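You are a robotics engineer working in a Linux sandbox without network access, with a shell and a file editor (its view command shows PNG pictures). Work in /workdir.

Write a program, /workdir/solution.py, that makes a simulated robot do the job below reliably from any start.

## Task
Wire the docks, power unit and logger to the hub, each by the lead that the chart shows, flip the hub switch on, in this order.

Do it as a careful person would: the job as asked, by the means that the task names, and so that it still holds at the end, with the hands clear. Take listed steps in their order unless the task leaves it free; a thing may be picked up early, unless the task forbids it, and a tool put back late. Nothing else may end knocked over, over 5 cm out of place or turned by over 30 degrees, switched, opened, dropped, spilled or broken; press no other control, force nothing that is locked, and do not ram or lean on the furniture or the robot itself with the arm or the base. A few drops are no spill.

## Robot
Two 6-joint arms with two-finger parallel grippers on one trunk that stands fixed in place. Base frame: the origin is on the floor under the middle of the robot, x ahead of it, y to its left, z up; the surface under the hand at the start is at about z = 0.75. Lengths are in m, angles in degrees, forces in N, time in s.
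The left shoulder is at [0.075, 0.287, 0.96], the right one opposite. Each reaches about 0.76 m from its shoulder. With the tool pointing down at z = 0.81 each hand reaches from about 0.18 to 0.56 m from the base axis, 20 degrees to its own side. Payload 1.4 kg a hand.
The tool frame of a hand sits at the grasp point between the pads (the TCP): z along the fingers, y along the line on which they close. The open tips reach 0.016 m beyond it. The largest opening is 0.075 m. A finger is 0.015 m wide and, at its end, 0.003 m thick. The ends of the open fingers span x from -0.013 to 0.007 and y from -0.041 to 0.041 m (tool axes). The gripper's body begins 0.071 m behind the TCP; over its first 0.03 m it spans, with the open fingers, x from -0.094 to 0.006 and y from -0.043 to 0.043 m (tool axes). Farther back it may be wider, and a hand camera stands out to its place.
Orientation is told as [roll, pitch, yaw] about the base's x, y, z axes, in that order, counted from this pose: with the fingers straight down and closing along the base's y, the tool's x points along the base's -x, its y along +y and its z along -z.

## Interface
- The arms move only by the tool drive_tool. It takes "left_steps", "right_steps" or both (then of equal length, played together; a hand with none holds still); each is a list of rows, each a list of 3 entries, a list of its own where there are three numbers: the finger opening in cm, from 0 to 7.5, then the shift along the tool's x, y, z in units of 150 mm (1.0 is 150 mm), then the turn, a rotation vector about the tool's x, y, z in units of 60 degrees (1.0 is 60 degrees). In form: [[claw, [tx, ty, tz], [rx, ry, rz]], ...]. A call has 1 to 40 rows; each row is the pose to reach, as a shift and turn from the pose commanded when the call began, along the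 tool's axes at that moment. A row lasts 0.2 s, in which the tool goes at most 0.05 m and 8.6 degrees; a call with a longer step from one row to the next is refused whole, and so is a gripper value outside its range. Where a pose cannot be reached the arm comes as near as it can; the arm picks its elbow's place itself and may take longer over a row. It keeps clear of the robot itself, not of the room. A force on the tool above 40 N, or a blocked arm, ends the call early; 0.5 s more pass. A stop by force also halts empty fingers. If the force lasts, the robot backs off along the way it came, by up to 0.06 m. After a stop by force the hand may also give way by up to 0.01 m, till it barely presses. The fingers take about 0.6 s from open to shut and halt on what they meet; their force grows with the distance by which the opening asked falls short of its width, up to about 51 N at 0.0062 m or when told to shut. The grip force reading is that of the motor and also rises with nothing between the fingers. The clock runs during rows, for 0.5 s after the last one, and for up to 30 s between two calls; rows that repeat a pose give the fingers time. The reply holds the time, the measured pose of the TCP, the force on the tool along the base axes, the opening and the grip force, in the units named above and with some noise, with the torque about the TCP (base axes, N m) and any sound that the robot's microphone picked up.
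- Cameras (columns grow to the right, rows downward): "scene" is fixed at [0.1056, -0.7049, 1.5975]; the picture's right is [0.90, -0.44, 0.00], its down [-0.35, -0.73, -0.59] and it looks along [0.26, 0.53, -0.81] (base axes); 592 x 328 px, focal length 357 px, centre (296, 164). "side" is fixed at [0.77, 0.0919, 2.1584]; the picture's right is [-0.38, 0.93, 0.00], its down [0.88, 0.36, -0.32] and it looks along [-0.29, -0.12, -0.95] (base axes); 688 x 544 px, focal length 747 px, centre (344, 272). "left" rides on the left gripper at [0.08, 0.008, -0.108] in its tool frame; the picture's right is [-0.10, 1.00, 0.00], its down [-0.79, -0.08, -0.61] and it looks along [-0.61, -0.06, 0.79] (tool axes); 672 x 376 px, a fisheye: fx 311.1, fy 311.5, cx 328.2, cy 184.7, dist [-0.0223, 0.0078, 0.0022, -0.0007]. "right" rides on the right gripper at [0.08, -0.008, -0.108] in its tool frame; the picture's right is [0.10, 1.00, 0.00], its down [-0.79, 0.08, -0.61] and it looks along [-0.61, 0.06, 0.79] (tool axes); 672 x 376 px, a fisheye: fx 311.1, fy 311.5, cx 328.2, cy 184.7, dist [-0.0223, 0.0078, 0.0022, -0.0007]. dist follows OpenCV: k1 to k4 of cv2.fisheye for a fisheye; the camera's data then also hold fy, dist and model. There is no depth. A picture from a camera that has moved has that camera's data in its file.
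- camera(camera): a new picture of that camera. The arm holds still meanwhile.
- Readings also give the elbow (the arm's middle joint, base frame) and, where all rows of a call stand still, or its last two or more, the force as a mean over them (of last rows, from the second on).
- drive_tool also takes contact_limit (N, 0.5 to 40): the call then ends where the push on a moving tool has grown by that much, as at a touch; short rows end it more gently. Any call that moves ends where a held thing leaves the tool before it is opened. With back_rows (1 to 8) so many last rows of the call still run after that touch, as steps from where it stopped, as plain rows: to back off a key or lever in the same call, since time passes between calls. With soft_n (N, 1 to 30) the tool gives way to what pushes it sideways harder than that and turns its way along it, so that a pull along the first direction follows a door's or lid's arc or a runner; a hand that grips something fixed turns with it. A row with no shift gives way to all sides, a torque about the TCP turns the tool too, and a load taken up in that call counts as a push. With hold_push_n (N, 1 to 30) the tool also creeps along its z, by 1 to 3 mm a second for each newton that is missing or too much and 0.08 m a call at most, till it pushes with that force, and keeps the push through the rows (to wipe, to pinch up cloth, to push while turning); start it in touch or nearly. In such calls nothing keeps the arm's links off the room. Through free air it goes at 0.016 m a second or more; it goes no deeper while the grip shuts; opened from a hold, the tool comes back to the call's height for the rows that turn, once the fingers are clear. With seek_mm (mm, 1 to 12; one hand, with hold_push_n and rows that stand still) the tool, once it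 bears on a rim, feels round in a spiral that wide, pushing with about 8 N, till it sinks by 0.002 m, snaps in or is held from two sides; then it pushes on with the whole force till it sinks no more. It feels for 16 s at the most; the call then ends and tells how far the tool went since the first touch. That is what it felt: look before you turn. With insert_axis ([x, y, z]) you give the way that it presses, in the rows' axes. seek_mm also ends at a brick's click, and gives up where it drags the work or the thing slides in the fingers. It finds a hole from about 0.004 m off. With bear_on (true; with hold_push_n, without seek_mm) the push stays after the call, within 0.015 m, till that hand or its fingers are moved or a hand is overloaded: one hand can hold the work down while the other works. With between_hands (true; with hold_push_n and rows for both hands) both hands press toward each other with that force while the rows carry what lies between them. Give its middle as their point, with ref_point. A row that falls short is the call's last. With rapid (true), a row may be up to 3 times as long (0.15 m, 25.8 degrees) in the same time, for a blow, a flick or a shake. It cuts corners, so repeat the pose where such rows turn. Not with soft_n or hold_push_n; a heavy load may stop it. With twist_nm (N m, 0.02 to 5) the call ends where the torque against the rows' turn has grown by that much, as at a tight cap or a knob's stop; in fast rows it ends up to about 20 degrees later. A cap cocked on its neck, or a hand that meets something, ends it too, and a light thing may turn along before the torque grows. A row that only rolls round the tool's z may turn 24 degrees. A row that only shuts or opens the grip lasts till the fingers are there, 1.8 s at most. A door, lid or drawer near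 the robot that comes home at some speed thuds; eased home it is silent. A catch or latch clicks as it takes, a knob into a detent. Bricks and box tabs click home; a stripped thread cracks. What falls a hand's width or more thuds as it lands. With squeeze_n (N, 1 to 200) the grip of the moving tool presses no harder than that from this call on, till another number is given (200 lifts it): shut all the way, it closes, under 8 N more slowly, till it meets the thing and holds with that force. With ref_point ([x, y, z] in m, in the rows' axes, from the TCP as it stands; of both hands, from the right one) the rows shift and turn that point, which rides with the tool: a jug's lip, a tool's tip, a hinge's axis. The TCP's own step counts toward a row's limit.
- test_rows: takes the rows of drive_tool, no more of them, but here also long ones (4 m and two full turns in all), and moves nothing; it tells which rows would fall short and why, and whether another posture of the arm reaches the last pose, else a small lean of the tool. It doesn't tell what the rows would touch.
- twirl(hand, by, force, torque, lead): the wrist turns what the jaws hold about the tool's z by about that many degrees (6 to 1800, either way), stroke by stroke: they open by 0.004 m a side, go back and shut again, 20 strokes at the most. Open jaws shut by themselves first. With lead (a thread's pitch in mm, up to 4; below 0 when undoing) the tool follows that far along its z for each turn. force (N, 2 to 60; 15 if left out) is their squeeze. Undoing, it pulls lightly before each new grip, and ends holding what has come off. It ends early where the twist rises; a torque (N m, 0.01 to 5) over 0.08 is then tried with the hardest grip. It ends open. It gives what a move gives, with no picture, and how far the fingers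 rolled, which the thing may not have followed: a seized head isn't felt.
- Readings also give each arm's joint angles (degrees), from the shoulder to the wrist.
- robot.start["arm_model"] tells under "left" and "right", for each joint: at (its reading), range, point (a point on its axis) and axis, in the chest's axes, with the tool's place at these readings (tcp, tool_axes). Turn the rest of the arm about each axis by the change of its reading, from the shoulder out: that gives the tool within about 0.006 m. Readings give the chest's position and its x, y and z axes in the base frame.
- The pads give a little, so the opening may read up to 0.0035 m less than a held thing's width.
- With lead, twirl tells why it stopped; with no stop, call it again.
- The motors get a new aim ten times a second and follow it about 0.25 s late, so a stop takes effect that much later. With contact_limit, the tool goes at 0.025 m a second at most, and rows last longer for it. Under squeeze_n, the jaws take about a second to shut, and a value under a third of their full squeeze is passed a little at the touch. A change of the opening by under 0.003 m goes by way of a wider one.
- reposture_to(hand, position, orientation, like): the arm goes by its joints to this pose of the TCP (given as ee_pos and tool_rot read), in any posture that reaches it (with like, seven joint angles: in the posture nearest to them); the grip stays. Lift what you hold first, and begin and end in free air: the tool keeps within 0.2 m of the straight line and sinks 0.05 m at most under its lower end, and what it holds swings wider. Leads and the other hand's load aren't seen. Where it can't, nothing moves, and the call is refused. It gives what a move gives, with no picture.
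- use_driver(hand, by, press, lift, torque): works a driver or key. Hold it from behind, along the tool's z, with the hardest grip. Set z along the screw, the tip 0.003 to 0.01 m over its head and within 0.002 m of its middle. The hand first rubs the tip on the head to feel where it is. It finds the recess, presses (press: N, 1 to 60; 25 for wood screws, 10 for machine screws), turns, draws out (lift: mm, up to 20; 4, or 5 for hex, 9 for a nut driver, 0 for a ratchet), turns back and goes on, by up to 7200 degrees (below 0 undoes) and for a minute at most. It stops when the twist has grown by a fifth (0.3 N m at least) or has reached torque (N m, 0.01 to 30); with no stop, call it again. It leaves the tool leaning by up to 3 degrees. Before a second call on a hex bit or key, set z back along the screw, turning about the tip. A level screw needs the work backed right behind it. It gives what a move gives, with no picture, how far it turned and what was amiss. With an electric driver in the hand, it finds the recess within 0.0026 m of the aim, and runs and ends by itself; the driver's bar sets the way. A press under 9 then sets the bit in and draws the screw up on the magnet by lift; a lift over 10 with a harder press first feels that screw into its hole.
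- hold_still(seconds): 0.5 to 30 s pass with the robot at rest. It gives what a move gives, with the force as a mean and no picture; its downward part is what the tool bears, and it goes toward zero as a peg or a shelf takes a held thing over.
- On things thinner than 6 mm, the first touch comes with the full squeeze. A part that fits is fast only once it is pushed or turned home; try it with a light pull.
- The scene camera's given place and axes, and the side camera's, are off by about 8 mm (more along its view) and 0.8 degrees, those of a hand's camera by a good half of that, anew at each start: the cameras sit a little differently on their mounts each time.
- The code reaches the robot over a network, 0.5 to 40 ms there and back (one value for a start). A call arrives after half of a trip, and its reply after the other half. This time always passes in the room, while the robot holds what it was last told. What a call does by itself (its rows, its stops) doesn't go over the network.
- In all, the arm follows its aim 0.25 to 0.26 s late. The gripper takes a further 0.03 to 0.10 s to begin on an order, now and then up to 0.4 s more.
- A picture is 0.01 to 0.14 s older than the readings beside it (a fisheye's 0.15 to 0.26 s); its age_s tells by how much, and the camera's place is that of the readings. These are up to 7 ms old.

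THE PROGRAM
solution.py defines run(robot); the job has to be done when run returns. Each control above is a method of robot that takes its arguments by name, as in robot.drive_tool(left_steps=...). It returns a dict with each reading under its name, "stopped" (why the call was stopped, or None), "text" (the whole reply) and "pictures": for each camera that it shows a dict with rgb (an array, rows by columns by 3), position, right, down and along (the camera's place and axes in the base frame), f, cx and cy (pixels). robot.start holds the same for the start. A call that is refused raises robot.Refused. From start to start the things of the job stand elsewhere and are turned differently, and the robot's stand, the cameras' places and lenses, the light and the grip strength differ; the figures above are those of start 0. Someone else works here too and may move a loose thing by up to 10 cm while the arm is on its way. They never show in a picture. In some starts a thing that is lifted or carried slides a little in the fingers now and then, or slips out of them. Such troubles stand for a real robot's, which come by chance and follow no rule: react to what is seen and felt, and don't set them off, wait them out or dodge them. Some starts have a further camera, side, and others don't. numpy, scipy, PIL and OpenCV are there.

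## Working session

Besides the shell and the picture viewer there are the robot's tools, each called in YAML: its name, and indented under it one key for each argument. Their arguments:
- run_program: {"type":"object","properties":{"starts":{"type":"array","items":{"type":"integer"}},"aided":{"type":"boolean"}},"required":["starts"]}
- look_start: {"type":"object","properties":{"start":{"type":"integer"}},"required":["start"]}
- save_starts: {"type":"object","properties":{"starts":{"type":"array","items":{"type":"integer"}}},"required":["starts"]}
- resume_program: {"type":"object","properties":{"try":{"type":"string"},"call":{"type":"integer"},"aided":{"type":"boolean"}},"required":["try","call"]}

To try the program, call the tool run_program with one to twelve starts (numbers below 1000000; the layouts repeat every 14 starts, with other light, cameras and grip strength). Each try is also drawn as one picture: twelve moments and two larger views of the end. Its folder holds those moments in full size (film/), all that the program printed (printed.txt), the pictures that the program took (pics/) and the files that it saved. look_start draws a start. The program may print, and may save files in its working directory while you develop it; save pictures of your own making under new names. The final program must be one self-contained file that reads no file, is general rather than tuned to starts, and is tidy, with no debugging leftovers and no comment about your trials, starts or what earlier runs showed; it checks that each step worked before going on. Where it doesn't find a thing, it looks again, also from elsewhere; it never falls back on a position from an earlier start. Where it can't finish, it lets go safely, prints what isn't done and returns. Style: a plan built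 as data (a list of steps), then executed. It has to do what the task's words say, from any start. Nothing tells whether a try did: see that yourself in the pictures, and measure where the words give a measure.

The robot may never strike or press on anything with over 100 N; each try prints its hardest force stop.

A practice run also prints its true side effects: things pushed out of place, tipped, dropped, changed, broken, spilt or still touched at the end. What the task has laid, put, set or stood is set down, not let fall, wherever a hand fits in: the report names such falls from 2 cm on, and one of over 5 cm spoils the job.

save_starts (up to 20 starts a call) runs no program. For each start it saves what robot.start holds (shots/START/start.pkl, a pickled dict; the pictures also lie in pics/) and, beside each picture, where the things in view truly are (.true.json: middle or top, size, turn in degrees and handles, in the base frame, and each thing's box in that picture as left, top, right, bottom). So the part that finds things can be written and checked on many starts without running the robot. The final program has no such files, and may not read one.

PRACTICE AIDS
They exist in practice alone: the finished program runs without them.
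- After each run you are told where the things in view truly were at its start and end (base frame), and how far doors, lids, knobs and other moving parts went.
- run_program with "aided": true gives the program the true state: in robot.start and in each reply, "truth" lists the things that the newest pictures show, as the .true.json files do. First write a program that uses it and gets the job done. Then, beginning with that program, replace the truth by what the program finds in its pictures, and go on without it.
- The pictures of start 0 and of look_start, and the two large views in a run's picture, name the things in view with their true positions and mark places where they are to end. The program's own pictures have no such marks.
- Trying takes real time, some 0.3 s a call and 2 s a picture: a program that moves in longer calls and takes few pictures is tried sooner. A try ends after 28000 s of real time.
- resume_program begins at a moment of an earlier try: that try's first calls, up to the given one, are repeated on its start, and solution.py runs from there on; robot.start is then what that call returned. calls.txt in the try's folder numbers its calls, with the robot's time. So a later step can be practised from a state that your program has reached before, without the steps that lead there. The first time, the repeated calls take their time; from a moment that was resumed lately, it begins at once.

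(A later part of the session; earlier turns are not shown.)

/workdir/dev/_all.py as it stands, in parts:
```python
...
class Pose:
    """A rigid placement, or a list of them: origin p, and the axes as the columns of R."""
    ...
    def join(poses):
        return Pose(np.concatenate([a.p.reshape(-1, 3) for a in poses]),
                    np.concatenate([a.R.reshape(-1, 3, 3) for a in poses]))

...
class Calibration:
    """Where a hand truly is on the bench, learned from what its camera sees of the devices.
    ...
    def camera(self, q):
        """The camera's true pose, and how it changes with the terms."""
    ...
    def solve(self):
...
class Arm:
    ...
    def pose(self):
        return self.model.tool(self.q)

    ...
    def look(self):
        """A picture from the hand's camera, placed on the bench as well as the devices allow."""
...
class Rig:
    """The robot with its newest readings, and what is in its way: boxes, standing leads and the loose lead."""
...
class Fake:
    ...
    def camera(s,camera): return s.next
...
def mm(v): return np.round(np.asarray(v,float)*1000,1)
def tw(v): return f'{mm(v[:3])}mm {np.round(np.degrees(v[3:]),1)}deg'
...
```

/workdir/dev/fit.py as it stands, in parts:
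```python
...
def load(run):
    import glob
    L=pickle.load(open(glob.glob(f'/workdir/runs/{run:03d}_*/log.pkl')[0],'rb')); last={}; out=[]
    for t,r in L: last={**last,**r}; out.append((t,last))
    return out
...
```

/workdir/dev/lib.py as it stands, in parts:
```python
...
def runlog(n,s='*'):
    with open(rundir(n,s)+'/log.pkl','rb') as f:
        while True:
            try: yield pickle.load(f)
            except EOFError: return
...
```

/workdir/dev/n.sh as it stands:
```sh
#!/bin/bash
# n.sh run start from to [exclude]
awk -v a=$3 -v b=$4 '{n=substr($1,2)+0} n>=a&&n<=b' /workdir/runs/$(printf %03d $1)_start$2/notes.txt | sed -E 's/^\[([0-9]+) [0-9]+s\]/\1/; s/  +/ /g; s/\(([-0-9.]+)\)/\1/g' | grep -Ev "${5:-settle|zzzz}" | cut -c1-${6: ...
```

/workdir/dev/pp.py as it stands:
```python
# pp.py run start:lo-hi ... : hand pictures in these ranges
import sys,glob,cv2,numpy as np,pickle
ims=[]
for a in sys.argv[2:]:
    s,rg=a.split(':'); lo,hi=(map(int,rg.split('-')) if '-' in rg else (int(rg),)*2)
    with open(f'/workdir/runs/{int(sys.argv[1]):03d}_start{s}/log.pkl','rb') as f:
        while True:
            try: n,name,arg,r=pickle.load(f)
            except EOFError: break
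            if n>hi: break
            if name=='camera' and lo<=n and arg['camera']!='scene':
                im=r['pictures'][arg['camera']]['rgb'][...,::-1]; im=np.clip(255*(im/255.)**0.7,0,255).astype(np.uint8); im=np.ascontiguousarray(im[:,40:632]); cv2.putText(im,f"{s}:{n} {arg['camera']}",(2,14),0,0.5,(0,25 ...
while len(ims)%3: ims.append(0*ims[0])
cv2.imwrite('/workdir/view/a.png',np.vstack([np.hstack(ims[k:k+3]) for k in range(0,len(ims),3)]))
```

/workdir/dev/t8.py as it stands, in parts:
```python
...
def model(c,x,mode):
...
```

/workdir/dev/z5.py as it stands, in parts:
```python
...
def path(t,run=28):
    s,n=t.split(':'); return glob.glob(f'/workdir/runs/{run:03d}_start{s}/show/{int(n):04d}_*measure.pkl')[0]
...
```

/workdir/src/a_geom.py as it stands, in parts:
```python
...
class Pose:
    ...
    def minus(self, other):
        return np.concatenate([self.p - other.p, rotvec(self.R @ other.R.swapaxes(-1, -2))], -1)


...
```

```bash
cd /workdir; cat src/d_plug.py src/b_picture.py
```

```text
# ---------------------------------------------------------------- the plugs
# A plug's frame lies in the face of its body from which the metal end stands out. z points
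# to the tip, x along the wide side.

BODY = 0.025
MIDDLE = np.array([0, 0, -BODY / 2])
CORD_END = np.array([0, 0, -0.035])
CORD = 0.29
END_FOR_END = Pose(2 * MIDDLE, about(Y, 180))


def prism_edges(width, thickness, bevel, z0, z1, taper=1.0):
    """The edges of a bevelled bar: both ends, and the normals of the faces on the left and right."""
    x, y = width / 2, thickness / 2
    ring = np.array([[x, y - bevel, 0], [x - bevel, y, 0], [bevel - x, y, 0], [-x, y - bevel, 0]])
    ring, after = np.vstack([ring, -ring]), np.roll(np.arange(8), -1)
    low, high = taper * ring + z0 * Z, ring + z1 * Z
    faces, caps = unit(np.cross(low[after] - low, high - low)), np.tile(Z, (8, 1))
    return np.concatenate([np.stack(edges, 1) for edges in ((low[after], high[after], faces, faces[after]),
                                                            (high, high[after], caps, faces),
                                                            (low, low[after], faces, -caps))])


class Plug:
    """A kind of plug: width, thickness and bevel of its body and its metal end, and that end's length."""

    def __init__(self, name, body, metal, length):
        self.name, self.size, self.tip, self.round = name, np.array(body[:2]), length * Z, body[0] == body[1]
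        parts = [prism_edges(*body, -BODY, 0), prism_edges(0.007, 0.007, 0.002, CORD_END[2], -BODY, 0.65),
                 prism_edges(*metal, 0, length)]
        self.edges, self.part = np.concatenate(parts), np.repeat([0, 1, 2], 24)
        self.corners, self.ends = np.unique(self.edges[:, :2].reshape(-1, 3).round(6), axis=0, return_inverse=True)
        self.crease = (np.abs(self.edges[:, 2:, 1]).max(1) > 0.9) & (self.part == 0) & (not self.round)
        self.body = np.array([[*-self.size / 2, -BODY], [*self.size / 2, 0]])
        self.metal = np.array([[x * metal[0], 0, z * length] for x in (-0.3, 0, 0.3) for z in (0.2, 0.4, 0.6, 0.85)])


USB_A = Plug("USB-A", (0.0158, 0.0086, 0.0007), (0.012, 0.0045, 0.0003), 0.0095)
USB_C = Plug("USB-C", (0.0127, 0.008, 0.0006), (0.0085, 0.0028, 0.0008), 0.007)
USB_B = Plug("USB-B", (0.0147, 0.012, 0.0008), (0.012, 0.008, 0.002), 0.012)
BARREL = Plug("barrel", (0.0107, 0.0107, 0.0031), (0.0053, 0.0053, 0.0015), 0.010)


class View:
    """A picture made ready to judge poses of a plug near a place, in the frame that origin is the pose of.

    In a hand's shade a white plug looks like the table. There only what is unlike the tone at the place counts.
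    """

    def __init__(self, picture, colour, place, origin=Pose(), slack=0.0007, in_hand=False):
        self.picture, self.camera = picture, origin.inv() @ picture.pose
        self.distance = norm(place - self.camera.p)
        scale = picture.focal[0] / self.distance
        self.slack = slack * scale
        behind, covered = (cv2.resize(mask.astype(np.uint8), picture.log.shape[1::-1], interpolation=cv2.INTER_NEAREST) > 0
                           for mask in (picture.behind[colour], picture.depth < self.distance + 0.01))
        if in_hand and colour == "white":
            pixels = picture.project(place + RANDOM.normal(0, 0.003, (200, 3)), self.camera)
            free, tones = picture.sees(pixels, self.distance + 0.01), hues(picture.log)
            tones -= np.median(picture.sample(pixels[free] if free.sum() > 10 else pixels, tones), 0)
            like = -0.5 * np.clip(np.maximum(np.abs(tones[..., 2]) / 0.2 - 0.8, norm(tones[..., :2]) / 0.2 - 0.7), 0, 1)
        else:
            like = picture.likeness(colour) - 0.5
            block = np.ones((int(0.012 * scale) * 2 + 3,) * 2, np.uint8)
            behind |= cv2.morphologyEx((like > -0.2).astype(np.uint8), cv2.MORPH_OPEN, block) > 0
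        known = ~np.where(like > 0, behind, covered)
        self.like = like * known
        self.weight, self.vivid = 0.1 if colour == "white" else 0.2, colour in DOCK_Y
        amounts = np.dstack([self.like, known, np.ones_like(like)])
        self.sums = (np.cumsum(amounts, 1) - amounts / 2).astype(np.float32)
        self.layers = np.dstack([picture.log, ~covered]).astype(np.float32)

    def evidence(self, plug, poses, shifts=0.0, blur=1.0):
        """For each pose: colour in the outline, its area in view, colour on the metal, sharp edges and all edges in view."""
        seen = self.camera.inv() @ poses
        eye = seen.inv().p
        corners, metal = ((self.picture.project(seen @ points, Pose()) + shifts).astype(np.float32)
                          for points in (plug.corners, plug.metal))
        left, right = (eye @ plug.edges[:, k].T > dot(plug.edges[:, 0], plug.edges[:, k]) for k in (2, 3))
        pose, edge = np.nonzero(((left != right) | left & plug.crease) & (seen.p[:, 2:] > 0.08))
        start = corners[pose, plug.ends[2 * edge]]
        run, outline = corners[pose, plug.ends[2 * edge + 1]] - start, right[pose, edge] * 1.0 - left[pose, edge]
        pixels = start[:, None] + run[:, None] * np.linspace(0.1, 0.9, 5, dtype=np.float32)[:, None]

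        def total(amount):
            return np.bincount(pose, amount, len(poses))

        middles = np.where([True, False], corners.mean(1)[pose, None], pixels)
        across = self.picture.sample(pixels, self.sums) - self.picture.sample(middles, self.sums)
        inside, plastic = outline * run[:, 1] * across.mean(1).T, plug.part[edge] < 2
        crossings = (plug.body[:, None, None] - plug.metal) / (eye[:, None] - plug.metal + 1e-9)
        enter, leave = crossings.min(0).max(-1), crossings.max(0).min(-1)
        before, behind, like = (leave > enter) & (enter < 0), (leave > enter) & (enter > 0), self.picture.sample(metal, self.like)
        stray = (before * like + self.vivid * ~behind * np.maximum(like, 0)).mean(1) * total(inside[2] * ~plastic)
        aside = (blur * unit(run)[:, None, ::-1] * [1, -1]).astype(np.float32)
        one, two = (self.picture.sample(pixels + s * aside, self.layers) for s in (1, -1))
        free = one[..., 3] * two[..., 3]
        contrast = norm(np.einsum("nkc,nk->nc", (one - two)[..., :3], free)) / (free.sum(1) + 0.1)
        shown = np.where(outline != 0, 1, 0.4) * np.where(plastic, 1, 1 - behind.mean(1)[pose])
        length = shown * norm(run) * free.mean(1)
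        return (total(inside[0] * plastic), total(inside[1] * plastic), stray,
                total(length * contrast / (contrast + 0.2 * blur)), total(length))

    def score(self, plug, poses, shifts=0.0, blur=1.0):
        colour, _, stray, sharp, length = self.evidence(plug, poses, shifts, blur)
        return self.weight * (colour - stray) + 0.6 * (sharp - 0.3 * length)

    def agreement(self, plug, pose):
        """How well the colour fills the outline, from -1 to 1, and how sharp the edges are, from 0 to 1."""
        shifts = 0.5 * np.stack(np.meshgrid(range(-4, 5), range(-4, 5)), -1).reshape(-1, 1, 2)
        poses = pose.shifted(np.zeros((len(shifts), 3)))
        best = self.score(plug, poses, shifts).argmax()
        colour, area, _, sharp, length = (amount[best] for amount in self.evidence(plug, poses, shifts))
        return 2 * colour / max(area, 30), sharp / max(length, 30)


def fit_plug(plug, views, guess, spread, extra=lambda poses: 0, rounds=14, count=250):
    """The plug's pose near the guess, and its score.

    spread is the doubt of the body's middle along the plug's axes, and about them in degrees.
    """
    def poses(v):
        turn = spin(v[..., 3:6])
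        return guess @ Pose(v[..., :3] + MIDDLE - turn @ MIDDLE, turn)

    def score(v, progress):
        tried = poses(v)
        return extra(tried) + sum(view.score(plug, tried, v[:, None, 6 + 2 * k:8 + 2 * k], max(1, 2.5 - 2.5 * progress))
                                  for k, view in enumerate(views))

    turns = np.radians(spread[3:]) * [1, 1, 0.01 if plug.round else 1]
    spread = np.concatenate([spread[:3], turns, np.repeat([view.slack for view in views], 2)])
    best, points = anneal(score, np.diag(spread ** 2), rounds, count, 3 * count)
    return poses(best), points


def resting(plug):
    """A score for lying on the table, most likely flat."""
    def score(poses):
        low = (poses @ plug.corners)[..., 2].min(-1)
        rolled = np.minimum(np.abs(poses.x[:, 2]), np.abs(poses.y[:, 2]) + 0.08) * (not plug.round)
        tipped = np.hypot(poses.z[:, 2], rolled)
        return 8 * np.exp(-(tipped / 0.1) ** 2 - (low / 0.002) ** 2) - (np.minimum(low, 0) / 0.001) ** 2 - 2 * np.tanh(low / 0.01)
    return score


def fit_resting(plug, views, starts):
    """The pose and score of a loose plug near one of these starts, whichever way it is rolled."""
    def best_of(poses):
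        return max((fit_plug(plug, views, pose, [0.002, 0.002, 0.002, 8, 8, 20], resting(plug), 12, 150) for pose in poses),
                   key=lambda fit: fit[1])

    first = best_of([*starts, starts[-1] @ END_FOR_END])
    if plug.round:
        return first
    return max(first, best_of(first[0] @ Pose(R=about(Z, roll)) for roll in (50, 90, 130)), key=lambda fit: fit[1])


def search_plugs(plug, colour, pictures, allowed, most):
    """Plugs of this colour in pictures from above, the likeliest first, each as score and pose."""
    yaws, heights = np.meshgrid(np.arange(0, 360, 20), [plug.size[1] / 2, 0.016, 0.032, 0.05, 0.075, 0.105])
    turns = about(Z, yaws.ravel()) @ about(X, np.where(heights.ravel() > 0.01, 112, 90))
    views = [View(picture, colour, picture.pose.p * [1, 1, 0.1], slack=0.0012) for picture in pictures]
    seeds = []
    for view, picture in zip(views, pictures):
        blobs = uniform_filter(np.maximum(view.like, 0), 7) - uniform_filter(picture.likeness(colour), 25) / 2
        rows, columns = np.nonzero((blobs == maximum_filter(blobs, 15)) & (blobs > 0.03))
        rays = picture.ray(np.column_stack([columns, rows])[np.argsort(-blobs[rows, columns])])
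        spots = picture.pose.p + rays[:, None] * ((picture.pose.p[2] - heights.ravel()) / np.maximum(-rays[:, 2:], 0.01))[..., None]
        for spot in spots[allowed(spots).any(1)][:12]:
            poses = Pose(spot - turns @ MIDDLE, turns)[allowed(spot)]
            scores = resting(plug)(poses) + sum(view.score(plug, poses, blur=2) for view in views)
            seeds.append((scores.max(), poses[scores.argmax()]))
    found = []
    for _, seed in sorted(seeds, key=lambda s: -s[0]):
        if len(found) < most and all(norm(seed @ MIDDLE - pose @ MIDDLE) > 0.015 for _, pose in found):
            fits = [fit_plug(plug, views, start, [0.003, 0.004, 0.003, 12, 12, 20], resting(plug), 9, 150)[::-1]
                    for start in (seed, seed @ END_FOR_END)]
            found.append(max(fits, key=lambda fit: fit[0]))
    return sorted(found, key=lambda fit: -fit[0])


def slack_lead(start, out, end, into):
    """Points along a lead that leaves its two ends in these directions."""
    t, reach = np.linspace(0, 1, 30)[:, None], np.linspace(0.02, 0.25, 24)[:, None, None]
    curves = ((1 - t) ** 3 * start + 3 * t * (1 - t) ** 2 * (start + reach * out)
              + 3 * t * t * (1 - t) * (end + reach * into) + t ** 3 * end)
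    curves[..., 2] = np.maximum(curves[..., 2], 0.002)
    return curves[np.abs(norm(np.diff(curves, axis=1)).sum(1) - CORD).argmin()]


def trace_lead(curve, colour, pictures):
    """Bends the curve onto the lead in these pictures."""
    t = np.linspace(0, np.pi, len(curve))[:, None]
    bumps, maps = np.sin(t * [1, 2, 3]) * np.sin(t) ** 0.7, []
    for picture in pictures:
        view = View(picture, colour, curve.mean(0))
        away = cv2.distanceTransform((view.like < 0.01).astype(np.uint8), cv2.DIST_L2, 3)
        maps.append(np.where(view.like == 0, np.minimum(away, 4), away))

    def score(v, progress):
        curves = curve + bumps @ v.reshape(-1, 3, 3)
        seen = sum(np.exp(-picture.sample(picture.project(curves), away) / (12 - 8 * progress)).sum(-1)
                   for picture, away in zip(pictures, maps))
        stretch = norm(np.diff(curves, axis=1)).sum(1) - CORD
        return seen - (stretch / 0.015) ** 2 + 200 * np.minimum(curves[..., 2], 0).sum(-1)

    bends = anneal(score, np.diag(np.repeat([0.035, 0.02, 0.012], 3) ** 2), 14, 300, 2000)[0]
    return curve + bumps @ bends.reshape(3, 3)

# ---------------------------------------------------------------- pictures

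PAINT = {"table": (125, 125, 118), "red": (150, 30, 30), "yellow": (180, 140, 25), "green": (25, 100, 45),
         "blue": (30, 60, 150), "white": (170, 170, 165), "black": (44, 46, 54), "orange": (190, 85, 25)}


def hues(log_rgb):
    """Red against green, yellow against blue, and lightness."""
    r, g, b = np.moveaxis(log_rgb, -1, 0)
    return np.stack([r - g, (r + g) / 2 - b, 0.2 * (r + g + b)], -1).astype(np.float32)


TINT = {name: hues(np.log(np.array(rgb) + 12.0) - np.log(np.array(PAINT["table"]) + 12.0))
        for name, rgb in PAINT.items()}


class Picture:
    """A picture with its lens; pose is the camera's place in the frame worked in."""

    def __init__(self, data):
        self.rgb = np.asarray(data["rgb"])
        axes = np.column_stack([data["right"], data["down"], data["along"]])
        self.given = self.pose = Pose(data["position"], Rotation.from_matrix(axes).as_matrix())
        self.focal = np.array([data["f"], data.get("fy", data["f"])], float)
        self.centre = np.array([data["cx"], data["cy"]], float)
        self.dist = data.get("dist")
        self.log = cv2.GaussianBlur(np.log(self.rgb.astype(np.float32) + 12), (0, 0), 0.7)
        height, width = self.rgb.shape[:2]
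        grid = np.stack(np.meshgrid(np.arange(0, width, 2), np.arange(0, height, 2)), -1)
        self.rays = (self.ray(grid) @ self.pose.R).astype(np.float32)
        inside = ((grid > 2) & (grid < [width - 4, height - 4])).all(-1) & (self.rays[..., 2] > 0.53)
        self.depth = np.where(inside, 9, 0).astype(np.float32)
        self.behind = {colour: ~inside for colour in PAINT}
        self.likeness = lru_cache(None)(self.colour_likeness)
        self.tool = None

    def bend(self, angle):
        a2, k = angle * angle, self.dist
        return 1 + a2 * (k[0] + a2 * (k[1] + a2 * (k[2] + a2 * k[3])))

    def project(self, points, pose=None):
        pose = self.pose if pose is None else pose
        d = (np.asarray(points) - pose.p) @ pose.R
        if self.dist is None:
            return self.centre + self.focal * d[..., :2] / np.maximum(d[..., 2:], 1e-3)
        radius = np.maximum(norm(d[..., :2]), 1e-9)
        angle = np.arctan2(radius, d[..., 2])
        scale = angle * self.bend(np.minimum(angle, 1.4)) / radius
        return self.centre + self.focal * d[..., :2] * scale[..., None]

    def ray(self, pixels):
        m = (np.asarray(pixels, float) - self.centre) / self.focal
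        if self.dist is None:
            return unit(np.concatenate([m, np.ones_like(m[..., :1])], -1)) @ self.pose.R.T
        bent = angle = np.maximum(norm(m), 1e-9)[..., None]
        for _ in range(4):
            angle = bent / self.bend(angle)
        return np.concatenate([m / bent * np.sin(angle), np.cos(angle)], -1) @ self.pose.R.T

    def sample(self, pixels, image=None):
        image = self.log if image is None else image
        flat = pixels.reshape(-1, 2).astype(np.float32)
        grid = np.pad(flat, ((0, 256 - len(flat) % 256), (0, 0))).reshape(-1, 256, 2)
        out = cv2.remap(image, grid, None, cv2.INTER_LINEAR, borderMode=cv2.BORDER_REPLICATE)
        return out.reshape((-1,) + image.shape[2:])[:len(flat)].reshape(pixels.shape[:-1] + image.shape[2:])

    def sees(self, pixels, distance=5.0):
        """Whether the view through these pixels is free for that distance."""
        column, row = np.moveaxis(np.rint(pixels / 2).astype(int), -1, 0)
        return self.depth[row.clip(0, len(self.depth) - 1), column.clip(0, self.depth.shape[1] - 1)] > distance

    def cover(self, solid, place, colours, margin=0.0):
        """Notes that a solid of these colours stands in the view."""
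        camera = place.inv() @ self.pose
        pixels = self.project(solid.points, camera)
        low = np.clip(pixels.min(0) / 2 - 12, 0, 9999).astype(int)
        high = np.clip(pixels.max(0) / 2 + 12, 0, 9999).astype(int)
        window = np.s_[low[1]:high[1], low[0]:high[0]]
        depth = solid.hit(camera.p, self.rays[window] @ camera.R.T.astype(np.float32), margin)
        self.depth[window] = np.minimum(self.depth[window], depth)
        for colour in colours:
            self.behind[colour][window] |= depth < 9

    def colour_likeness(self, colour):
        """For each pixel, from 0 to 1: how much it looks like a lead of this colour."""
        tones = hues(self.log)
        rays = self.rays @ self.pose.R.T
        spot = self.pose.p + rays * self.pose.p[2] / np.maximum(-rays[..., 2:], 1e-3)
        free = self.depth > 5
        table = free & (np.abs(spot[..., 0]) < 0.25) & (np.abs(spot[..., 1]) < 0.5)
        level = np.median(tones[::2, ::2][table if table.sum() > 500 else self.depth > 0], 0)
        plain = np.where(free, tones[::2, ::2, 2], level[2])[::2, ::2]
        plain = cv2.medianBlur(np.clip(128 + 150 * (plain - level[2]), 0, 255).astype(np.uint8), 23)
        light = tones[..., 2] - level[2] - (cv2.resize(plain, tones.shape[1::-1]) - 128.0) / 150
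        chroma = tones[..., :2] - level[:2]
        if colour == "black":
            like = -light / 0.3 - 0.4 - 3 * np.maximum(norm(chroma) - 0.25, 0)
        elif colour == "white":
            like = light / 0.12 - 0.1 - 5 * np.maximum(norm(chroma) - 0.15, 0)
        else:
            tint = TINT[colour][:2] / norm(TINT[colour][:2]) ** 2
            like = 2 * chroma @ tint - 2.5 * np.abs(chroma @ [tint[1], -tint[0]]) - 0.15
        return np.clip(like, 0, 1).astype(np.float32)

    def edge_offsets(self, pixels, normals, reach):
        """How far along its normal each run of pixels lies from an edge, and how clear that is."""
        steps = np.arange(-reach - 1, reach + 1.1, 0.5)
        profile = self.sample(pixels[:, None] + steps[:, None, None] * normals[:, None, None]).mean(2)
        slope, steps = norm(profile[:, 2:] - profile[:, :-2]), steps[1:-1]
        peaks = np.zeros_like(slope)
        peaks[:, 1:-1] = slope[:, 1:-1] * (slope[:, 1:-1] >= np.maximum(slope[:, 2:], slope[:, :-2]))
        best = (np.minimum(peaks, 0.3) * np.exp(-(steps / reach) ** 2)).argmax(1).clip(1, len(steps) - 2)
        rows = np.arange(len(best))
        before, top, after = (slope[rows, best + k] for k in (-1, 0, 1))
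        between = np.clip(0.5 * (before - after) / np.minimum(before - 2 * top + after, -1e-6), -1, 1)
        return steps[best] + 0.5 * between, peaks[rows, best]
```

```bash
cd /workdir/dev; ./n.sh 31 19 0 63 'travel|settle|way out' 200 | head -12; for r in ../runs/03[012]_start*; do echo $r $(grep -E "^\[[0-9]+ [0-9]+s\] (left|right) [0-9]+ \[" $r/notes.txt | awk '{print $3,$4}'); done; cat ../src/c_bench.py
```

```text
0 ===== 0 calibrate
7 left (122, 0.83) [-34.2 71.5 2.3]mm [-1.6 -0.9 0.2]deg
10 left (123, 0.83) [ 5.4 -2.5 3.9]mm [-0.8 -0.6 -0.1]deg
13 left (90, 0.68) [-5.9 0.3 -5.7]mm [ 0.2 0.3 -0.1]deg
16 left (79, 0.66) [ 2.9 -3.7 0.4]mm [ 0.2 -0. 0. ]deg
19 left (22, 0.22) [0. 0. 0.]mm [0. 0. 0.]deg
22 left (70, 0.57) [-2.1 1.5 -1.8]mm [-0. 0.3 0.2]deg
25 left (101, 0.81) [-1.2 1. -1.7]mm [ 0.1 0.2 -0.1]deg
31 tips [6.9 4.4 1.1 4.3]
31 left 8 [ 5.4 0.7 -10.2] [-0.6 0.1 -0. -0.2 -1.1 2.2 -3. -1.1 -0. ] [-27.2 64.5 -1.7]
36 right (139, 0.89) [8.6 2.6 8.8]mm [ 1.7 3.5 -3.3]deg
39 right (116, 0.84) [1.4 2.1 0.3]mm [0. 0.1 0.1]deg
../runs/030_start10 left 9 right 9
../runs/030_start11 left 9 right 9
../runs/030_start13 left 9 right 9
../runs/030_start14 left 9 right 9
../runs/030_start15 left 9 right 9
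../runs/030_start9 left 9 right 9
../runs/031_start16 left 9 right 9
../runs/031_start17 left 9 right 9
../runs/031_start18 left 9 right 9
../runs/031_start19 left 8 right 9
../runs/031_start20 left 9 right 9
../runs/031_start21 left 9 right 9
../runs/032_start19 left 4 right 9
../runs/032_start21 left 9 right 9
# ---------------------------------------------------------------- the devices
# The bench frame lies on the table under the middle of the hub's row of sockets, with x
# toward the docks. The devices are screwed down in one set; where it stands is found by sight.

WORK_AREA = np.array([0.46, -0.07, 0.75])  # in the base frame: the search for the bench begins here
BEVEL = 0.0015
DOCK_Y = {"red": 0.15, "yellow": 0.05, "green": -0.05, "blue": -0.15}
UNIT_Y = {"power unit": 0.276, "logger": -0.276}
PORT_Y = {"POWER": 0.085, "1": 0.051, "2": 0.017, "3": -0.017, "4": -0.051, "DATA": -0.085}
HUB_TOP, DEVICE_TOP = 0.0268, 0.0257
HOUSINGS = np.array([[-0.0375, -0.1296, 0, 0.0237, 0.1296, HUB_TOP]]
                    + [[0.0551, y - 0.0368, 0, 0.0935, y + 0.0368, DEVICE_TOP] for y in DOCK_Y.values()]
                    + [[-0.0038, y - 0.0375, 0, 0.1056, y + 0.0375, DEVICE_TOP] for y in UNIT_Y.values()])
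MICE = np.array([[0.097, y - 0.037, 0, 0.212, y + 0.037, 0.045] for y in DOCK_Y.values()])
DEVICES = np.vstack([HOUSINGS, MICE])
SOCKETS = {**{name: np.array([0, y, HUB_TOP]) for name, y in PORT_Y.items()},
           **{name + " dock": np.array([0.0742, y, DEVICE_TOP]) for name, y in DOCK_Y.items()},
           **{name: np.array([0.0216, y, DEVICE_TOP]) for name, y in UNIT_Y.items()}}
MOUTHS = {"power unit": (0.0055, 0.0055), "logger": (0.0126, 0.0086), **{name + " dock": (0.0102, 0.0048) for name in DOCK_Y}}
MOUTH_RISE = 0.001  # a socket's dark mouth is seen this much above the housing's rounded edges
HOUSING_PAINT = ["black", *DOCK_Y, "white", "white"]
KNOB = np.array([-0.02, -0.122, 0, 0.012, -0.108, 0.041])
KNOB_ON, KNOB_TRAVEL = np.array([0, -0.115, 0.041]), 0.013 * X  # the middle of its top, and its way from OFF to there
CHART = np.array([0.21, -0.22, 0, 0.4, 0.22, 0.3])
SHADE = np.array([-0.042, -0.135, 0, 0.06, 0.135, 0.001]), np.array([0.03, -0.19, 0, 0.21, 0.19, 0.001])
MAINS_CORDS = np.array([[0.105, y - 0.016, 0, 0.16, y + 0.016, 0.015] for y in UNIT_Y.values()])
FIXTURES = np.vstack([DEVICES, KNOB, CHART, *SHADE, MAINS_CORDS])
FIXTURE_PAINT = ([[paint] for paint in HOUSING_PAINT] + [[paint, "white", "black"] for paint in DOCK_Y]
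                 + [["red", "yellow"], list(PAINT)] + [["black"]] * 4)


def housing_edges():
    """Short pieces of the housings' edges: middle, half length, both faces' normals, weight."""
    pieces = []

    def add(start, end, first, second, weight):
        start, end = (np.array(p) - BEVEL * (first + second) for p in (start, end))
        trim = 0.004 * unit(end - start)
        start, end = start + trim, end - trim
        count = max(1, round(norm(end - start) / 0.018))
        for k in range(count):
            step = (end - start) / count
            pieces.append([*(start + step * (k + 0.5)), *step / 2, *first, *second, weight])

    for (x0, y0, _, x1, y1, top), paint in zip(HOUSINGS, HOUSING_PAINT):
        add((x0, y0, 0), (x0, y1, 0), -Z, -X, 0.3)
        for x, ahead in ((x0, -X), (x1, X)):
            add((x, y0, top), (x, y1, top), Z, ahead, 1)
        for y, aside in ((y0, -Y), (y1, Y)):
            add((x0, y, top), (x1, y, top), Z, aside, 1)
            add((x0, y, 0), (x0, y, top), aside, -X, 1)
            if paint not in DOCK_Y:
                add((x1, y, 0), (x1, y, top), aside, X, 1)
    return np.array(pieces)


EDGES = housing_edges()


def hidden(points, eye, boxes):
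    """Which points these boxes hide from the eye."""
    ray = (eye - points)[:, None] + 1e-9
    a, b = (boxes[:, :3] + 0.002 - points[:, None]) / ray, (boxes[:, 3:] - 0.002 - points[:, None]) / ray
    enter, leave = np.minimum(a, b).max(-1), np.maximum(a, b).min(-1)
    return ((leave > enter) & (leave > 0) & (enter < 1)).any(1)


def visible_edges(picture):
    middle, half, first, second = np.split(EDGES[:, :12], 4, 1)
    view = unit(picture.pose.p - middle)
    facing = np.column_stack([(view * first).sum(1), (view * second).sum(1)])
    crease = facing.min(1) > 0
    out = unit(np.cross(half, view))
    out *= np.sign((out * (first + second)).sum(1))[:, None]
    out[crease] = unit(first + second)[crease]
    points = middle + BEVEL * out
    runs = picture.project(points[:, None] + half[:, None] * np.linspace(-0.8, 0.8, 7)[:, None])
    along = runs[:, -1] - runs[:, 0]
    keep = ((facing.max(1) > 0) & (np.abs(facing).min(1) > 0.12) & ~hidden(points, picture.pose.p, DEVICES)
            & (norm(along) > 3) & picture.sees(runs, norm(points - picture.pose.p)[:, None]).all(1))
    weight = EDGES[:, 12] * np.where(crease, 0.6, 1)
    return points[keep], runs[keep], unit(along[keep] @ [[0, 1], [-1, 0]]), weight[keep]


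def fit_camera(picture, guess, doubt, reaches):
    """Moves the camera until the housings' edges fall on the picture's.

    guess and doubt are its pose and covariance beforehand. Returns how many pieces agree, what
    share of those in view they are, and the information matrix of what was seen.
    """
    prior = np.linalg.inv(doubt)
    for reach in reaches:
        points, runs, normals, weight = visible_edges(picture)
        if len(points) < 8:
            return 0, 0.0, np.zeros((6, 6))
        offsets, strength = picture.edge_offsets(runs, normals, reach)
        found = runs[:, 3] + normals * offsets[:, None]
        weight = weight * np.minimum(strength / 0.12, 1) * (strength > 0.04)

        def misfit(pose):
            return ((picture.project(points, pose) - found) * normals).sum(1)

        for scale in np.array([0.6, 0.6, 0.3, 0.3]) * reach:
            miss = misfit(picture.pose)
            moved = picture.pose.nudged(1e-5 * np.eye(6)).inv() @ points
            slope = (dot(picture.project(moved, Pose()) - found, normals) - miss).T / 1e-5
            w = weight / (scale * (1 + (miss / scale) ** 2)) ** 2
            information = slope.T @ (slope * w[:, None])
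            pull = slope.T @ (w * miss) + prior @ picture.pose.minus(guess)
            picture.pose = picture.pose.nudged(-np.linalg.solve(information + prior, pull))
    agree = int(((np.abs(misfit(picture.pose)) < 0.8) & (weight > 0)).sum())
    return agree, agree / len(points), information


def centre_on_mouth(picture, socket, obstacle):
    """Turns the camera until the socket's mouth falls on its place. Returns whether that was seen, past the obstacle's corners."""
    middle, half = SOCKETS[socket] + MOUTH_RISE * Z, np.array([*MOUTHS.get(socket, (0, 0)), 0]) / 2
    sight, grid = middle - picture.pose.p, np.array([[x, y, 0] for x in np.linspace(-1, 1, 7) for y in np.linspace(-1, 1, 7)])
    mouth, box = middle + 0.85 * half * grid, np.concatenate([obstacle.min(0) - 0.002, obstacle.max(0) + 0.002])
    inside, ring = picture.project(mouth), picture.project(middle + (half + 0.004) * grid[np.abs(grid).max(1) == 1])
    if (socket not in MOUTHS or unit(sight)[2] > -0.17 or hidden(mouth, picture.pose.p, box[None]).any()
            or not picture.sees(ring, norm(sight) - 0.015).all()):
        return False
    unlike = np.minimum(norm(picture.log - np.median(picture.sample(ring), 0)), 1.2)
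    shifts = 0.25 * np.stack(np.meshgrid(range(-18, 19), range(-18, 19)), -1).reshape(-1, 1, 2)
    contrast = picture.sample(inside + shifts, unlike).mean(1) - 1.5 * picture.sample(ring + shifts, unlike).mean(1)
    best = (contrast - 0.003 * dot(shifts, shifts)[:, 0]).argmax()
    picture.mouth = shifts[best, 0], contrast[best]  #D
    if contrast[best] < 0.05 or np.abs(shifts[best]).max() > 4.4:
        return False
    turn = shortest_turn(picture.ray(picture.project(middle) + shifts[best, 0]), unit(sight))
    picture.pose = Pose(picture.pose.p, turn.as_matrix() @ picture.pose.R)
    return True


def match_bench(picture, doubt):
    """Moves the camera until the housings' tops fall on their colours; returns how well they do."""
    shares = np.array([[a, b, 1] for a in (0.1, 0.5, 0.9) for b in np.linspace(0.05, 0.95, 6)])
    points = (HOUSINGS[:, None, :3] + shares * (HOUSINGS[:, None, 3:] - HOUSINGS[:, None, :3])).reshape(-1, 3)
    tints = np.repeat([TINT[paint] for paint in HOUSING_PAINT], len(shares), 0)
    tones = hues(picture.log)
    tones -= np.median(tones[::2, ::2][picture.depth > 5], 0)

    def score(twists, _):
        pixels = picture.project(picture.pose.nudged(twists).inv() @ points, Pose())
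        match = np.minimum(dot(picture.sample(pixels, tones), tints) / dot(tints, tints), 0.8) - 0.3
        return 3 * (match * picture.sees(pixels)).sum(-1)

    twist, best = anneal(score, doubt, 14, first=20000)
    picture.pose = picture.pose.nudged(twist)
    return best
```

```bash
cd /workdir/dev; python3 pp.py 32 19:5-31; ls; cat lib.py
```

```text
_all.py
base.py
c1.py
c2.py
ch1.py
ch2.py
ch3.py
ch4.py
dk.py
ds.py
e1.py
e2.py
e3.py
e4.py
e5.py
e6.py
e7.py
ed.py
fit.py
full.py
gl.py
heard.py
hovers.pkl
kin.py
lg.py
lib.py
m1.pkl
m1.py
m2.py
m3.py
mask_left.npy
mask_right.npy
mk.sh
mont.py
ms.py
n.sh
names.py
ob.py
ortho.py
orthos.pkl
p1.py
p2.py
p3.py
pick.py
pk.py
pp.py
r1.pkl
r1.py
sh.py
sm.py
so.py
st1.py
st2.py
st3.py
state0.pkl
state1.pkl
state2.pkl
state3.pkl
state4.pkl
t.py
t1.py
t10.py
t11.py
t12.py
t13.pkl
t13.py
t14.py
t15.py
t2.py
t3.py
t4.py
t5.py
t6.py
t7.py
t8.py
t9.py
tips.pkl
tr.py
u1.py
u2.py
u3.py
u4.py
u5.py
u6.py
u7.py
u8.py
u9.py
v1.py
v10.py
v2.py
v3.py
v4.py
v5.py
v6.py
v7.py
v8.py
v9.py
w1.py
white.pkl
wv.py
x1.py
x2.py
x3.py
x4.py
xc.py
y1.py
y2.py
y3.py
y4.py
y5.py
y6.py
y7.py
z1.py
z10.py
z2.py
z3.py
z4.py
z5.py
z6.py
z7.py
z8.py
z9.py
zoom.py
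import glob,sys,pickle
_src=''.join(open(f).read() for f in sorted(glob.glob('/workdir/src/[a-z]_*.py')))+open('/workdir/src/dbg.py').read()
open('/workdir/dev/_all.py','w').write(_src); exec(compile(_src,'/workdir/dev/_all.py','exec'))
def rundir(n,s='*'): return glob.glob(f'/workdir/runs/{n:03d}_start{s}')[0]
def runlog(n,s='*'):
    with open(rundir(n,s)+'/log.pkl','rb') as f:
        while True:
            try: yield pickle.load(f)
            except EOFError: return
def sheet(ims,cols,name='a'):
    H=max(i.shape[0] for i in ims); W=max(i.shape[1] for i in ims)
    ims=[cv2.copyMakeBorder(i,0,H-i.shape[0],0,W-i.shape[1],0) for i in ims]
    while len(ims)%cols: ims.append(np.zeros_like(ims[0]))
    cv2.imwrite('/workdir/view/'+name+'.png',np.vstack([np.hstack(ims[k:k+cols]) for k in range(0,len(ims),cols)]))
def note(*a): print(*a)
def load_show(f):
    vs,name,pose,guess=pickle.load(open(f,'rb')); views=[]
    for data,pp,depth,behind,(colour,place,origin,slack) in vs:
        p=Picture(data); p.pose=Pose(*pp); p.depth=depth.astype(np.float32); p.behind[colour]=behind
        views.append(View(p,colour,place,Pose(*origin),slack,"measure" in f))
    return views,PLUGS[name],Pose(*pose),Pose(*guess)
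```

View /workdir/view/a.png

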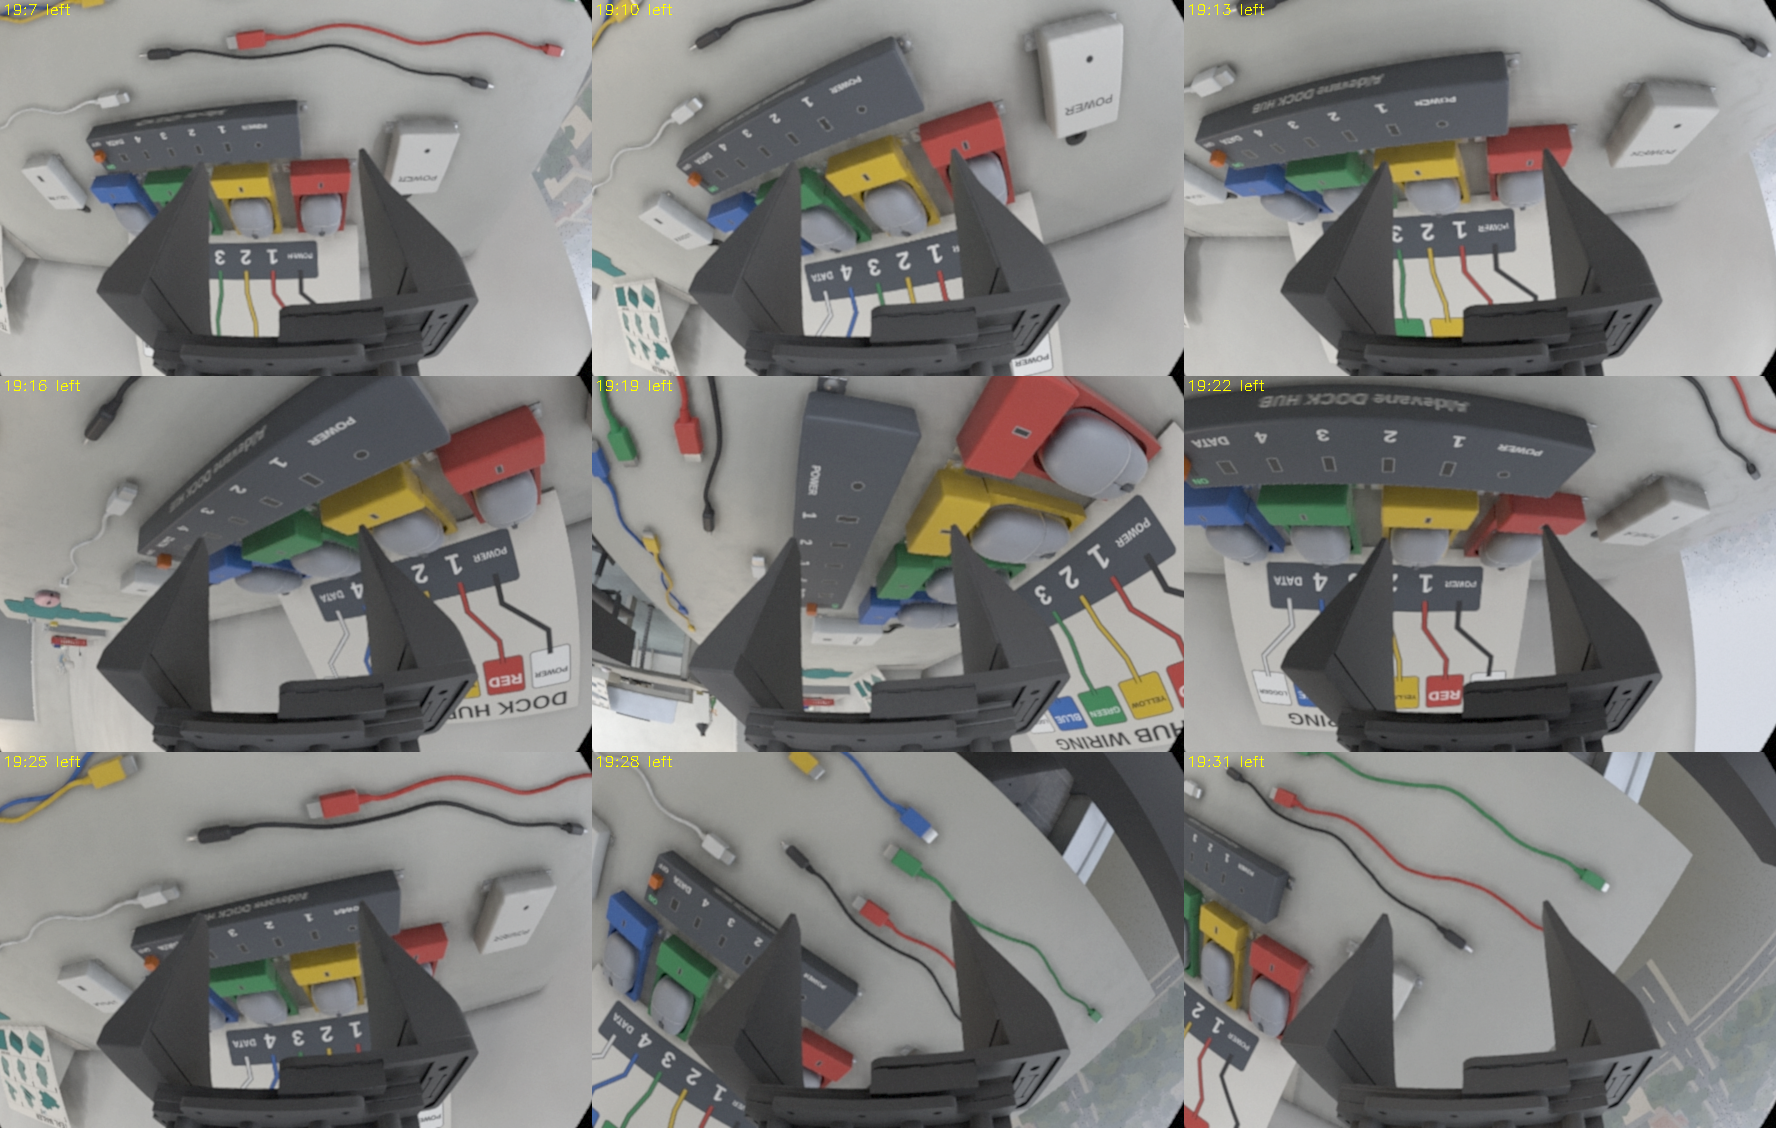

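```bash
cd /workdir/dev; cat ../src/a_geom.py | sed -n 1,208p | grep -n "def anneal" -A22; cat > cal1.py <<'E'
from lib import *
run,start,hand=int(sys.argv[1]),sys.argv[2],sys.argv[3]
recs=[]
for n,name,a,r in runlog(run,start):
    if n>63: break
    if name=='camera' and a['camera']==hand: recs.append((n,r))
st=pickle.load(open(f'/workdir/shots/{start}/start.pkl','rb')) if os.path.exists(f'/workdir/shots/{start}/start.pkl') else Fake(0).start
fk=Fake(st); rig=Rig(fk); arm=rig.arms[hand]
res=[]
for n,r in recs:
    rig.readings.update({k:v for k,v in r.items() if k!='pictures'}); fk.next=r
    arm.model=Calibration(hand,arm.model.mount); arm.model.terms[18:21]=[-.025,.066,-.002]
    p=arm.look(); print(n,p.quality,tw(p.pose.minus(p.guess)), mm(p.pose.p))
    res+=arm.model.sightings
m=Calibration(hand,arm.model.mount); m.sightings=res; m.terms[18:21]=[-.025,.066,-.002]
for _ in range(4): m.solve()
print(mm(m.terms[:3]),np.degrees(m.terms[3:12]).round(1),m.terms[12:18],mm(m.terms[18:21]),np.degrees(m.terms[21:]))
for q,c,w in res:
    miss=m.camera(q)[0].minus(c); print(tw(miss),round(miss@w@miss,1))
print(recs[0][1]['pictures'][hand].keys(),{k:recs[0][1]['pictures'][hand][k] for k in('f','fy','cx','cy','dist')})
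E
python3 cal1.py 32 19 left
```

```text
133:def anneal(score, doubt, rounds=12, count=300, first=None):
134-    """The vector near zero, by the covariance doubt, with the best score; and that score.
135-
136-    score takes many vectors, and how far the search has come, from 0 to 1.
137-    """
138-    prior, spread = np.linalg.inv(doubt), doubt
139-    middle = top = np.zeros(len(doubt))
140-    for k in range(rounds):
141-        tries = RANDOM.multivariate_normal(middle, spread, count if k else first or count, check_valid="ignore")
142-        tries[:2] = middle, top
143-        scores = score(tries, k / (rounds - 1)) - 0.5 * dot(tries @ prior, tries)
144-        best = tries[np.argsort(-scores)[:count // 7]]
145-        top = best[0]
146-        best = best[np.sort(np.argsort(dot((best - top) @ prior, best - top))[:count // 10])]
147-        weights = np.linspace(1, 0.1, len(best))
148-        middle = weights @ best / weights.sum()
149-        spread = 0.2 * spread * (k > 0 or not first) + (weights * (best - top).T) @ (best - top) / weights.sum()
150-    return top, float(scores.max())
151-
152-
153-DOWN = np.diag([-1.0, 1.0, -1.0])
154-
155-
7 (121, 0.83) [-9.1  5.8  4. ]mm [-1.6 -0.9  0.1]deg [-223.3  139.4  270.7]
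10 (140, 0.92) [-4.8  3.4  6.6]mm [-2.5 -2.1 -0. ]deg [-126.4  159.8  227.5]
13 (107, 0.79) [-11.1  11.4   0.4]mm [-1.5 -0.4 -0.5]deg [-172.6  116.   144.4]
16 (80, 0.78) [-8.2  6.5  1.2]mm [-1.5 -0.7 -0.2]deg [-122.6  142.   123.2]
19 (84, 0.86) [-2.7  5.1  1. ]mm [-0.9 -0.3  0. ]deg [-28.  217.9 154.2]
22 (87, 0.7) [0. 0. 0.]mm [0. 0. 0.]deg [-136.8   16.8  126.5]
25 (100, 0.88) [-9.2  6.9  1.7]mm [-1.8 -0.7 -0.1]deg [-221.8   81.2  193.7]
28 (75, 0.88) [-11.6   6.4   4.7]mm [-1.4 -1.2  0.1]deg [-193.3   48.5  289.8]
31 (81, 0.93) [-10.1   8.2   4.8]mm [-0.6 -1.6  0.1]deg [-176.6  292.3  302.2]
[ 5.7  0.7 -4.5] [-0.1 -0.3 -0.4  0.3 -1.   0.5 -2.6  0.   0.3] [ 0.      0.0011  0.0025  0.004   0.0017 -0.    ] [-32.7  70.5   1.7] [-0.0207  0.1116 -0.0658]
[-0.6  0.7 -2.1]mm [-0.  -0.2 -0.1]deg 2.8
[-1.   1.9 -5.6]mm [1.  1.2 0. ]deg 493.9
[-0.4 -4.9  1.4]mm [-0.1 -0.5  0.4]deg 66.1
[0.3 1.3 0.2]mm [ 0.1  0.2 -0. ]deg 6.0
[ 0.1 -0.   0. ]mm [-0.2 -0.1 -0.1]deg 4.8
[-0.3 -0.6 -0.1]mm [ 0.1 -0.   0. ]deg 1.2
[-0.8 -1.3 -0.6]mm [ 0.2 -0.1  0.1]deg 0.5
[-1.  -1.3 -2.8]mm [-0.  -0.3  0.1]deg 0.9
dict_keys(['position', 'right', 'down', 'along', 'f', 'cx', 'cy', 'fy', 'dist', 'model', 'age_s', 'rgb']) {'f': 311.1, 'fy': 311.5, 'cx': 328.2, 'cy': 184.7, 'dist': array([-0.0223,  0.0078,  0.0022, -0.0007])}
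```

```bash
cd /workdir/dev; cat > cal2.py <<'E'
from lib import *
for d in sorted(glob.glob('/workdir/runs/03[0-2]_start*')):
    fs=sorted(glob.glob(d+'/state_*.pkl'),key=lambda f:int(f.split('_')[-1][:-4]))
    D=pickle.load(open(fs[-1],'rb'))
    for h,(t,c,s,mount,aim,op,tips,resting) in D['arms'].items():
        m=Calibration(h,Pose(*mount)); m.terms=t
        q=np.array([x[0] for x in s]); cams=Pose.join([Pose(x[1],x[2]) for x in s]); W=np.array([x[3] for x in s])
        miss=m.camera(q)[0].minus(cams); sur=np.einsum('ni,nij,nj->n',miss,W,miss)
        print(d[-11:],h[0],len(s),'first',sur[:9].round().astype(int),'pct',np.percentile(sur[9:],[50,90,100]).round() if len(s)>9 else '',mm(t[:3]))
E
python3 cal2.py
```

```text
030_start10 l 285 first [2 4 1 4 6 1 2 2 3] pct [ 3.  7. 27.] [-3.5 -1.3  3.3]
030_start10 r 281 first [3 6 4 3 1 1 2 0 2] pct [ 3.  8. 29.] [-0.2 -8.3  0.8]
030_start11 l 139 first [ 2 10  2  5  4  1  1  2  5] pct [ 2.  6. 41.] [ 1.6 -2.8 -3.8]
030_start11 r 216 first [6 3 4 2 3 8 3 1 4] pct [ 2. 10. 38.] [1.  7.8 3.2]
030_start13 l 95 first [7 6 3 5 5 7 3 6 7] pct [ 2.  9. 18.] [0.2 1.6 1.3]
030_start13 r 126 first [7 8 4 6 1 3 2 3 1] pct [ 2.  7. 25.] [-2.8  3.  -2.8]
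030_start14 l 135 first [ 4  3  4  9  4  1 23  5  7] pct [ 2.  8. 30.] [0.2 1.6 2.4]
030_start14 r 179 first [ 4 10  2  6  1  2  1  2  2] pct [ 2.  7. 22.] [-1.2 -2.5 -4.1]
030_start15 l 77 first [ 3  3  4  3  1 26  3  4  8] pct [ 2.  5. 17.] [ 0.3 -1.5 -1.5]
030_start15 r 104 first [7 7 3 3 3 2 5 5 5] pct [ 2.  7. 20.] [  1.4  -6.6 -10.7]
/030_start9 l 126 first [ 6  7  1  2 11  2  3  2  3] pct [ 2.  7. 23.] [-1.1 -2.9 -3.5]
/030_start9 r 127 first [3 4 3 3 1 2 3 1 9] pct [ 2.  5. 10.] [4.4 3.9 1.1]
031_start16 l 112 first [ 3  1  1  7  4  2  1 10  3] pct [ 2.  7. 44.] [-2.1  2.1  3.4]
031_start16 r 105 first [3 5 3 3 1 3 3 8 2] pct [ 2.  6. 24.] [  2.5  -2.4 -15.1]
031_start17 l 86 first [13  3  3  2  1  2  3  5  4] pct [ 2.  5. 18.] [ 3.5  6.7 -7. ]
031_start17 r 111 first [3 1 1 1 9 6 1 7 8] pct [ 2.  6. 30.] [ 1.7 -2.7 -9.8]
031_start18 l 106 first [ 7  3  5  4  3  1 10  5  5] pct [ 1.  5. 10.] [-0.6  1.2  2.1]
031_start18 r 74 first [3 5 3 2 4 3 3 3 4] pct [ 3.  9. 15.] [-0.8  3.8  4.5]
031_start19 l 135 first [  3 495  14   7  19   5   7   4   7] pct [ 2.  7. 14.] [ 5.5 -2.3 -4.3]
031_start19 r 266 first [3 7 2 4 4 3 1 4 5] pct [ 2.  6. 26.] [-1.3  3.7  1.2]
031_start20 l 71 first [ 4  5  1  2 42  4  2  9  9] pct [ 2.  6. 15.] [4.6 2.6 4.5]
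031_start20 r 97 first [2 1 3 3 4 5 0 1 3] pct [ 3.  6. 46.] [-2.1  1.7 -1.1]
031_start21 l 349 first [6 2 7 4 7 7 3 9 4] pct [ 2.  7. 32.] [ 3.2 -0.7 -7.8]
031_start21 r 428 first [1 4 2 7 3 3 2 2 3] pct [ 2.  6. 77.] [-4.2  3.6  5.1]
032_start19 l 6 first [2 6 1 3 3 3] pct  [ 4.2  1.  -1.3]
032_start19 r 42 first [4 4 3 2 2 4 3 5 2] pct [ 1.  6. 10.] [-1.5  4.8  0.7]
032_start21 l 47 first [ 2  1  1  8  2  2  1 10  1] pct [ 2.  7. 19.] [ 3.1  0.5 -8.6]
032_start21 r 20 first [ 4  7  4  6  2  3  5  3 13] pct [ 4.  5. 11.] [-4.   4.6  4. ]
```

```bash
cd /workdir/dev; cat > cal3.py <<'E'
from lib import *
prev=None
for n,name,a,r in runlog(32,19):
    if n>20: break
    if name!='test_rows':
        print(n,name,r['clock'],r['left_ee_pos'],r['left_tool_rot'],r['left_joint angles'],r['left_force'],r['pictures'][a['camera']].get('age_s') if name=='camera' else len(a.get('left_steps',[])), mm(r['pictures'][a['camera']]['position']) if name=='camera' else '')
E
python3 cal3.py
```

```text
2 drive_tool 2.9 [0.2911, 0.3305, 1.0006] [-0.1, -5.1, 0.1] [-6.8, -3.5, 0.0, 102.6, 75.8, 89.3, -6.6] [2.1, -0.3, 2.0] 11 
4 drive_tool 5.3 [0.2911, 0.3301, 1.0005] [-0.1, -5.1, 0.0] [-6.6, -3.5, 0.0, 102.6, 75.8, 89.3, -6.6] [-0.2, 0.2, 0.0] 0 
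6 drive_tool 8.8 [0.3702, -0.0098, 0.9293] [-0.1, -11.7, 0.1] [44.1, 37.9, 0.0, 64.6, 69.1, 98.1, 43.5] [0.8, -1.1, -0.4] 14 Traceback (most recent call last):
  File "/workdir/dev/cal3.py", line 6, in <module>
    print(n,name,r['clock'],r['left_ee_pos'],r['left_tool_rot'],r['left_joint angles'],r['left_force'],r['pictures'][a['camera']].get('age_s') if name=='camera' else len(a.get('left_steps',[])), mm(r['pictures'][a['camera']]['position']) if name=='camera' else '')
                 ~^^^^^^^^^
KeyError: 'clock'
```

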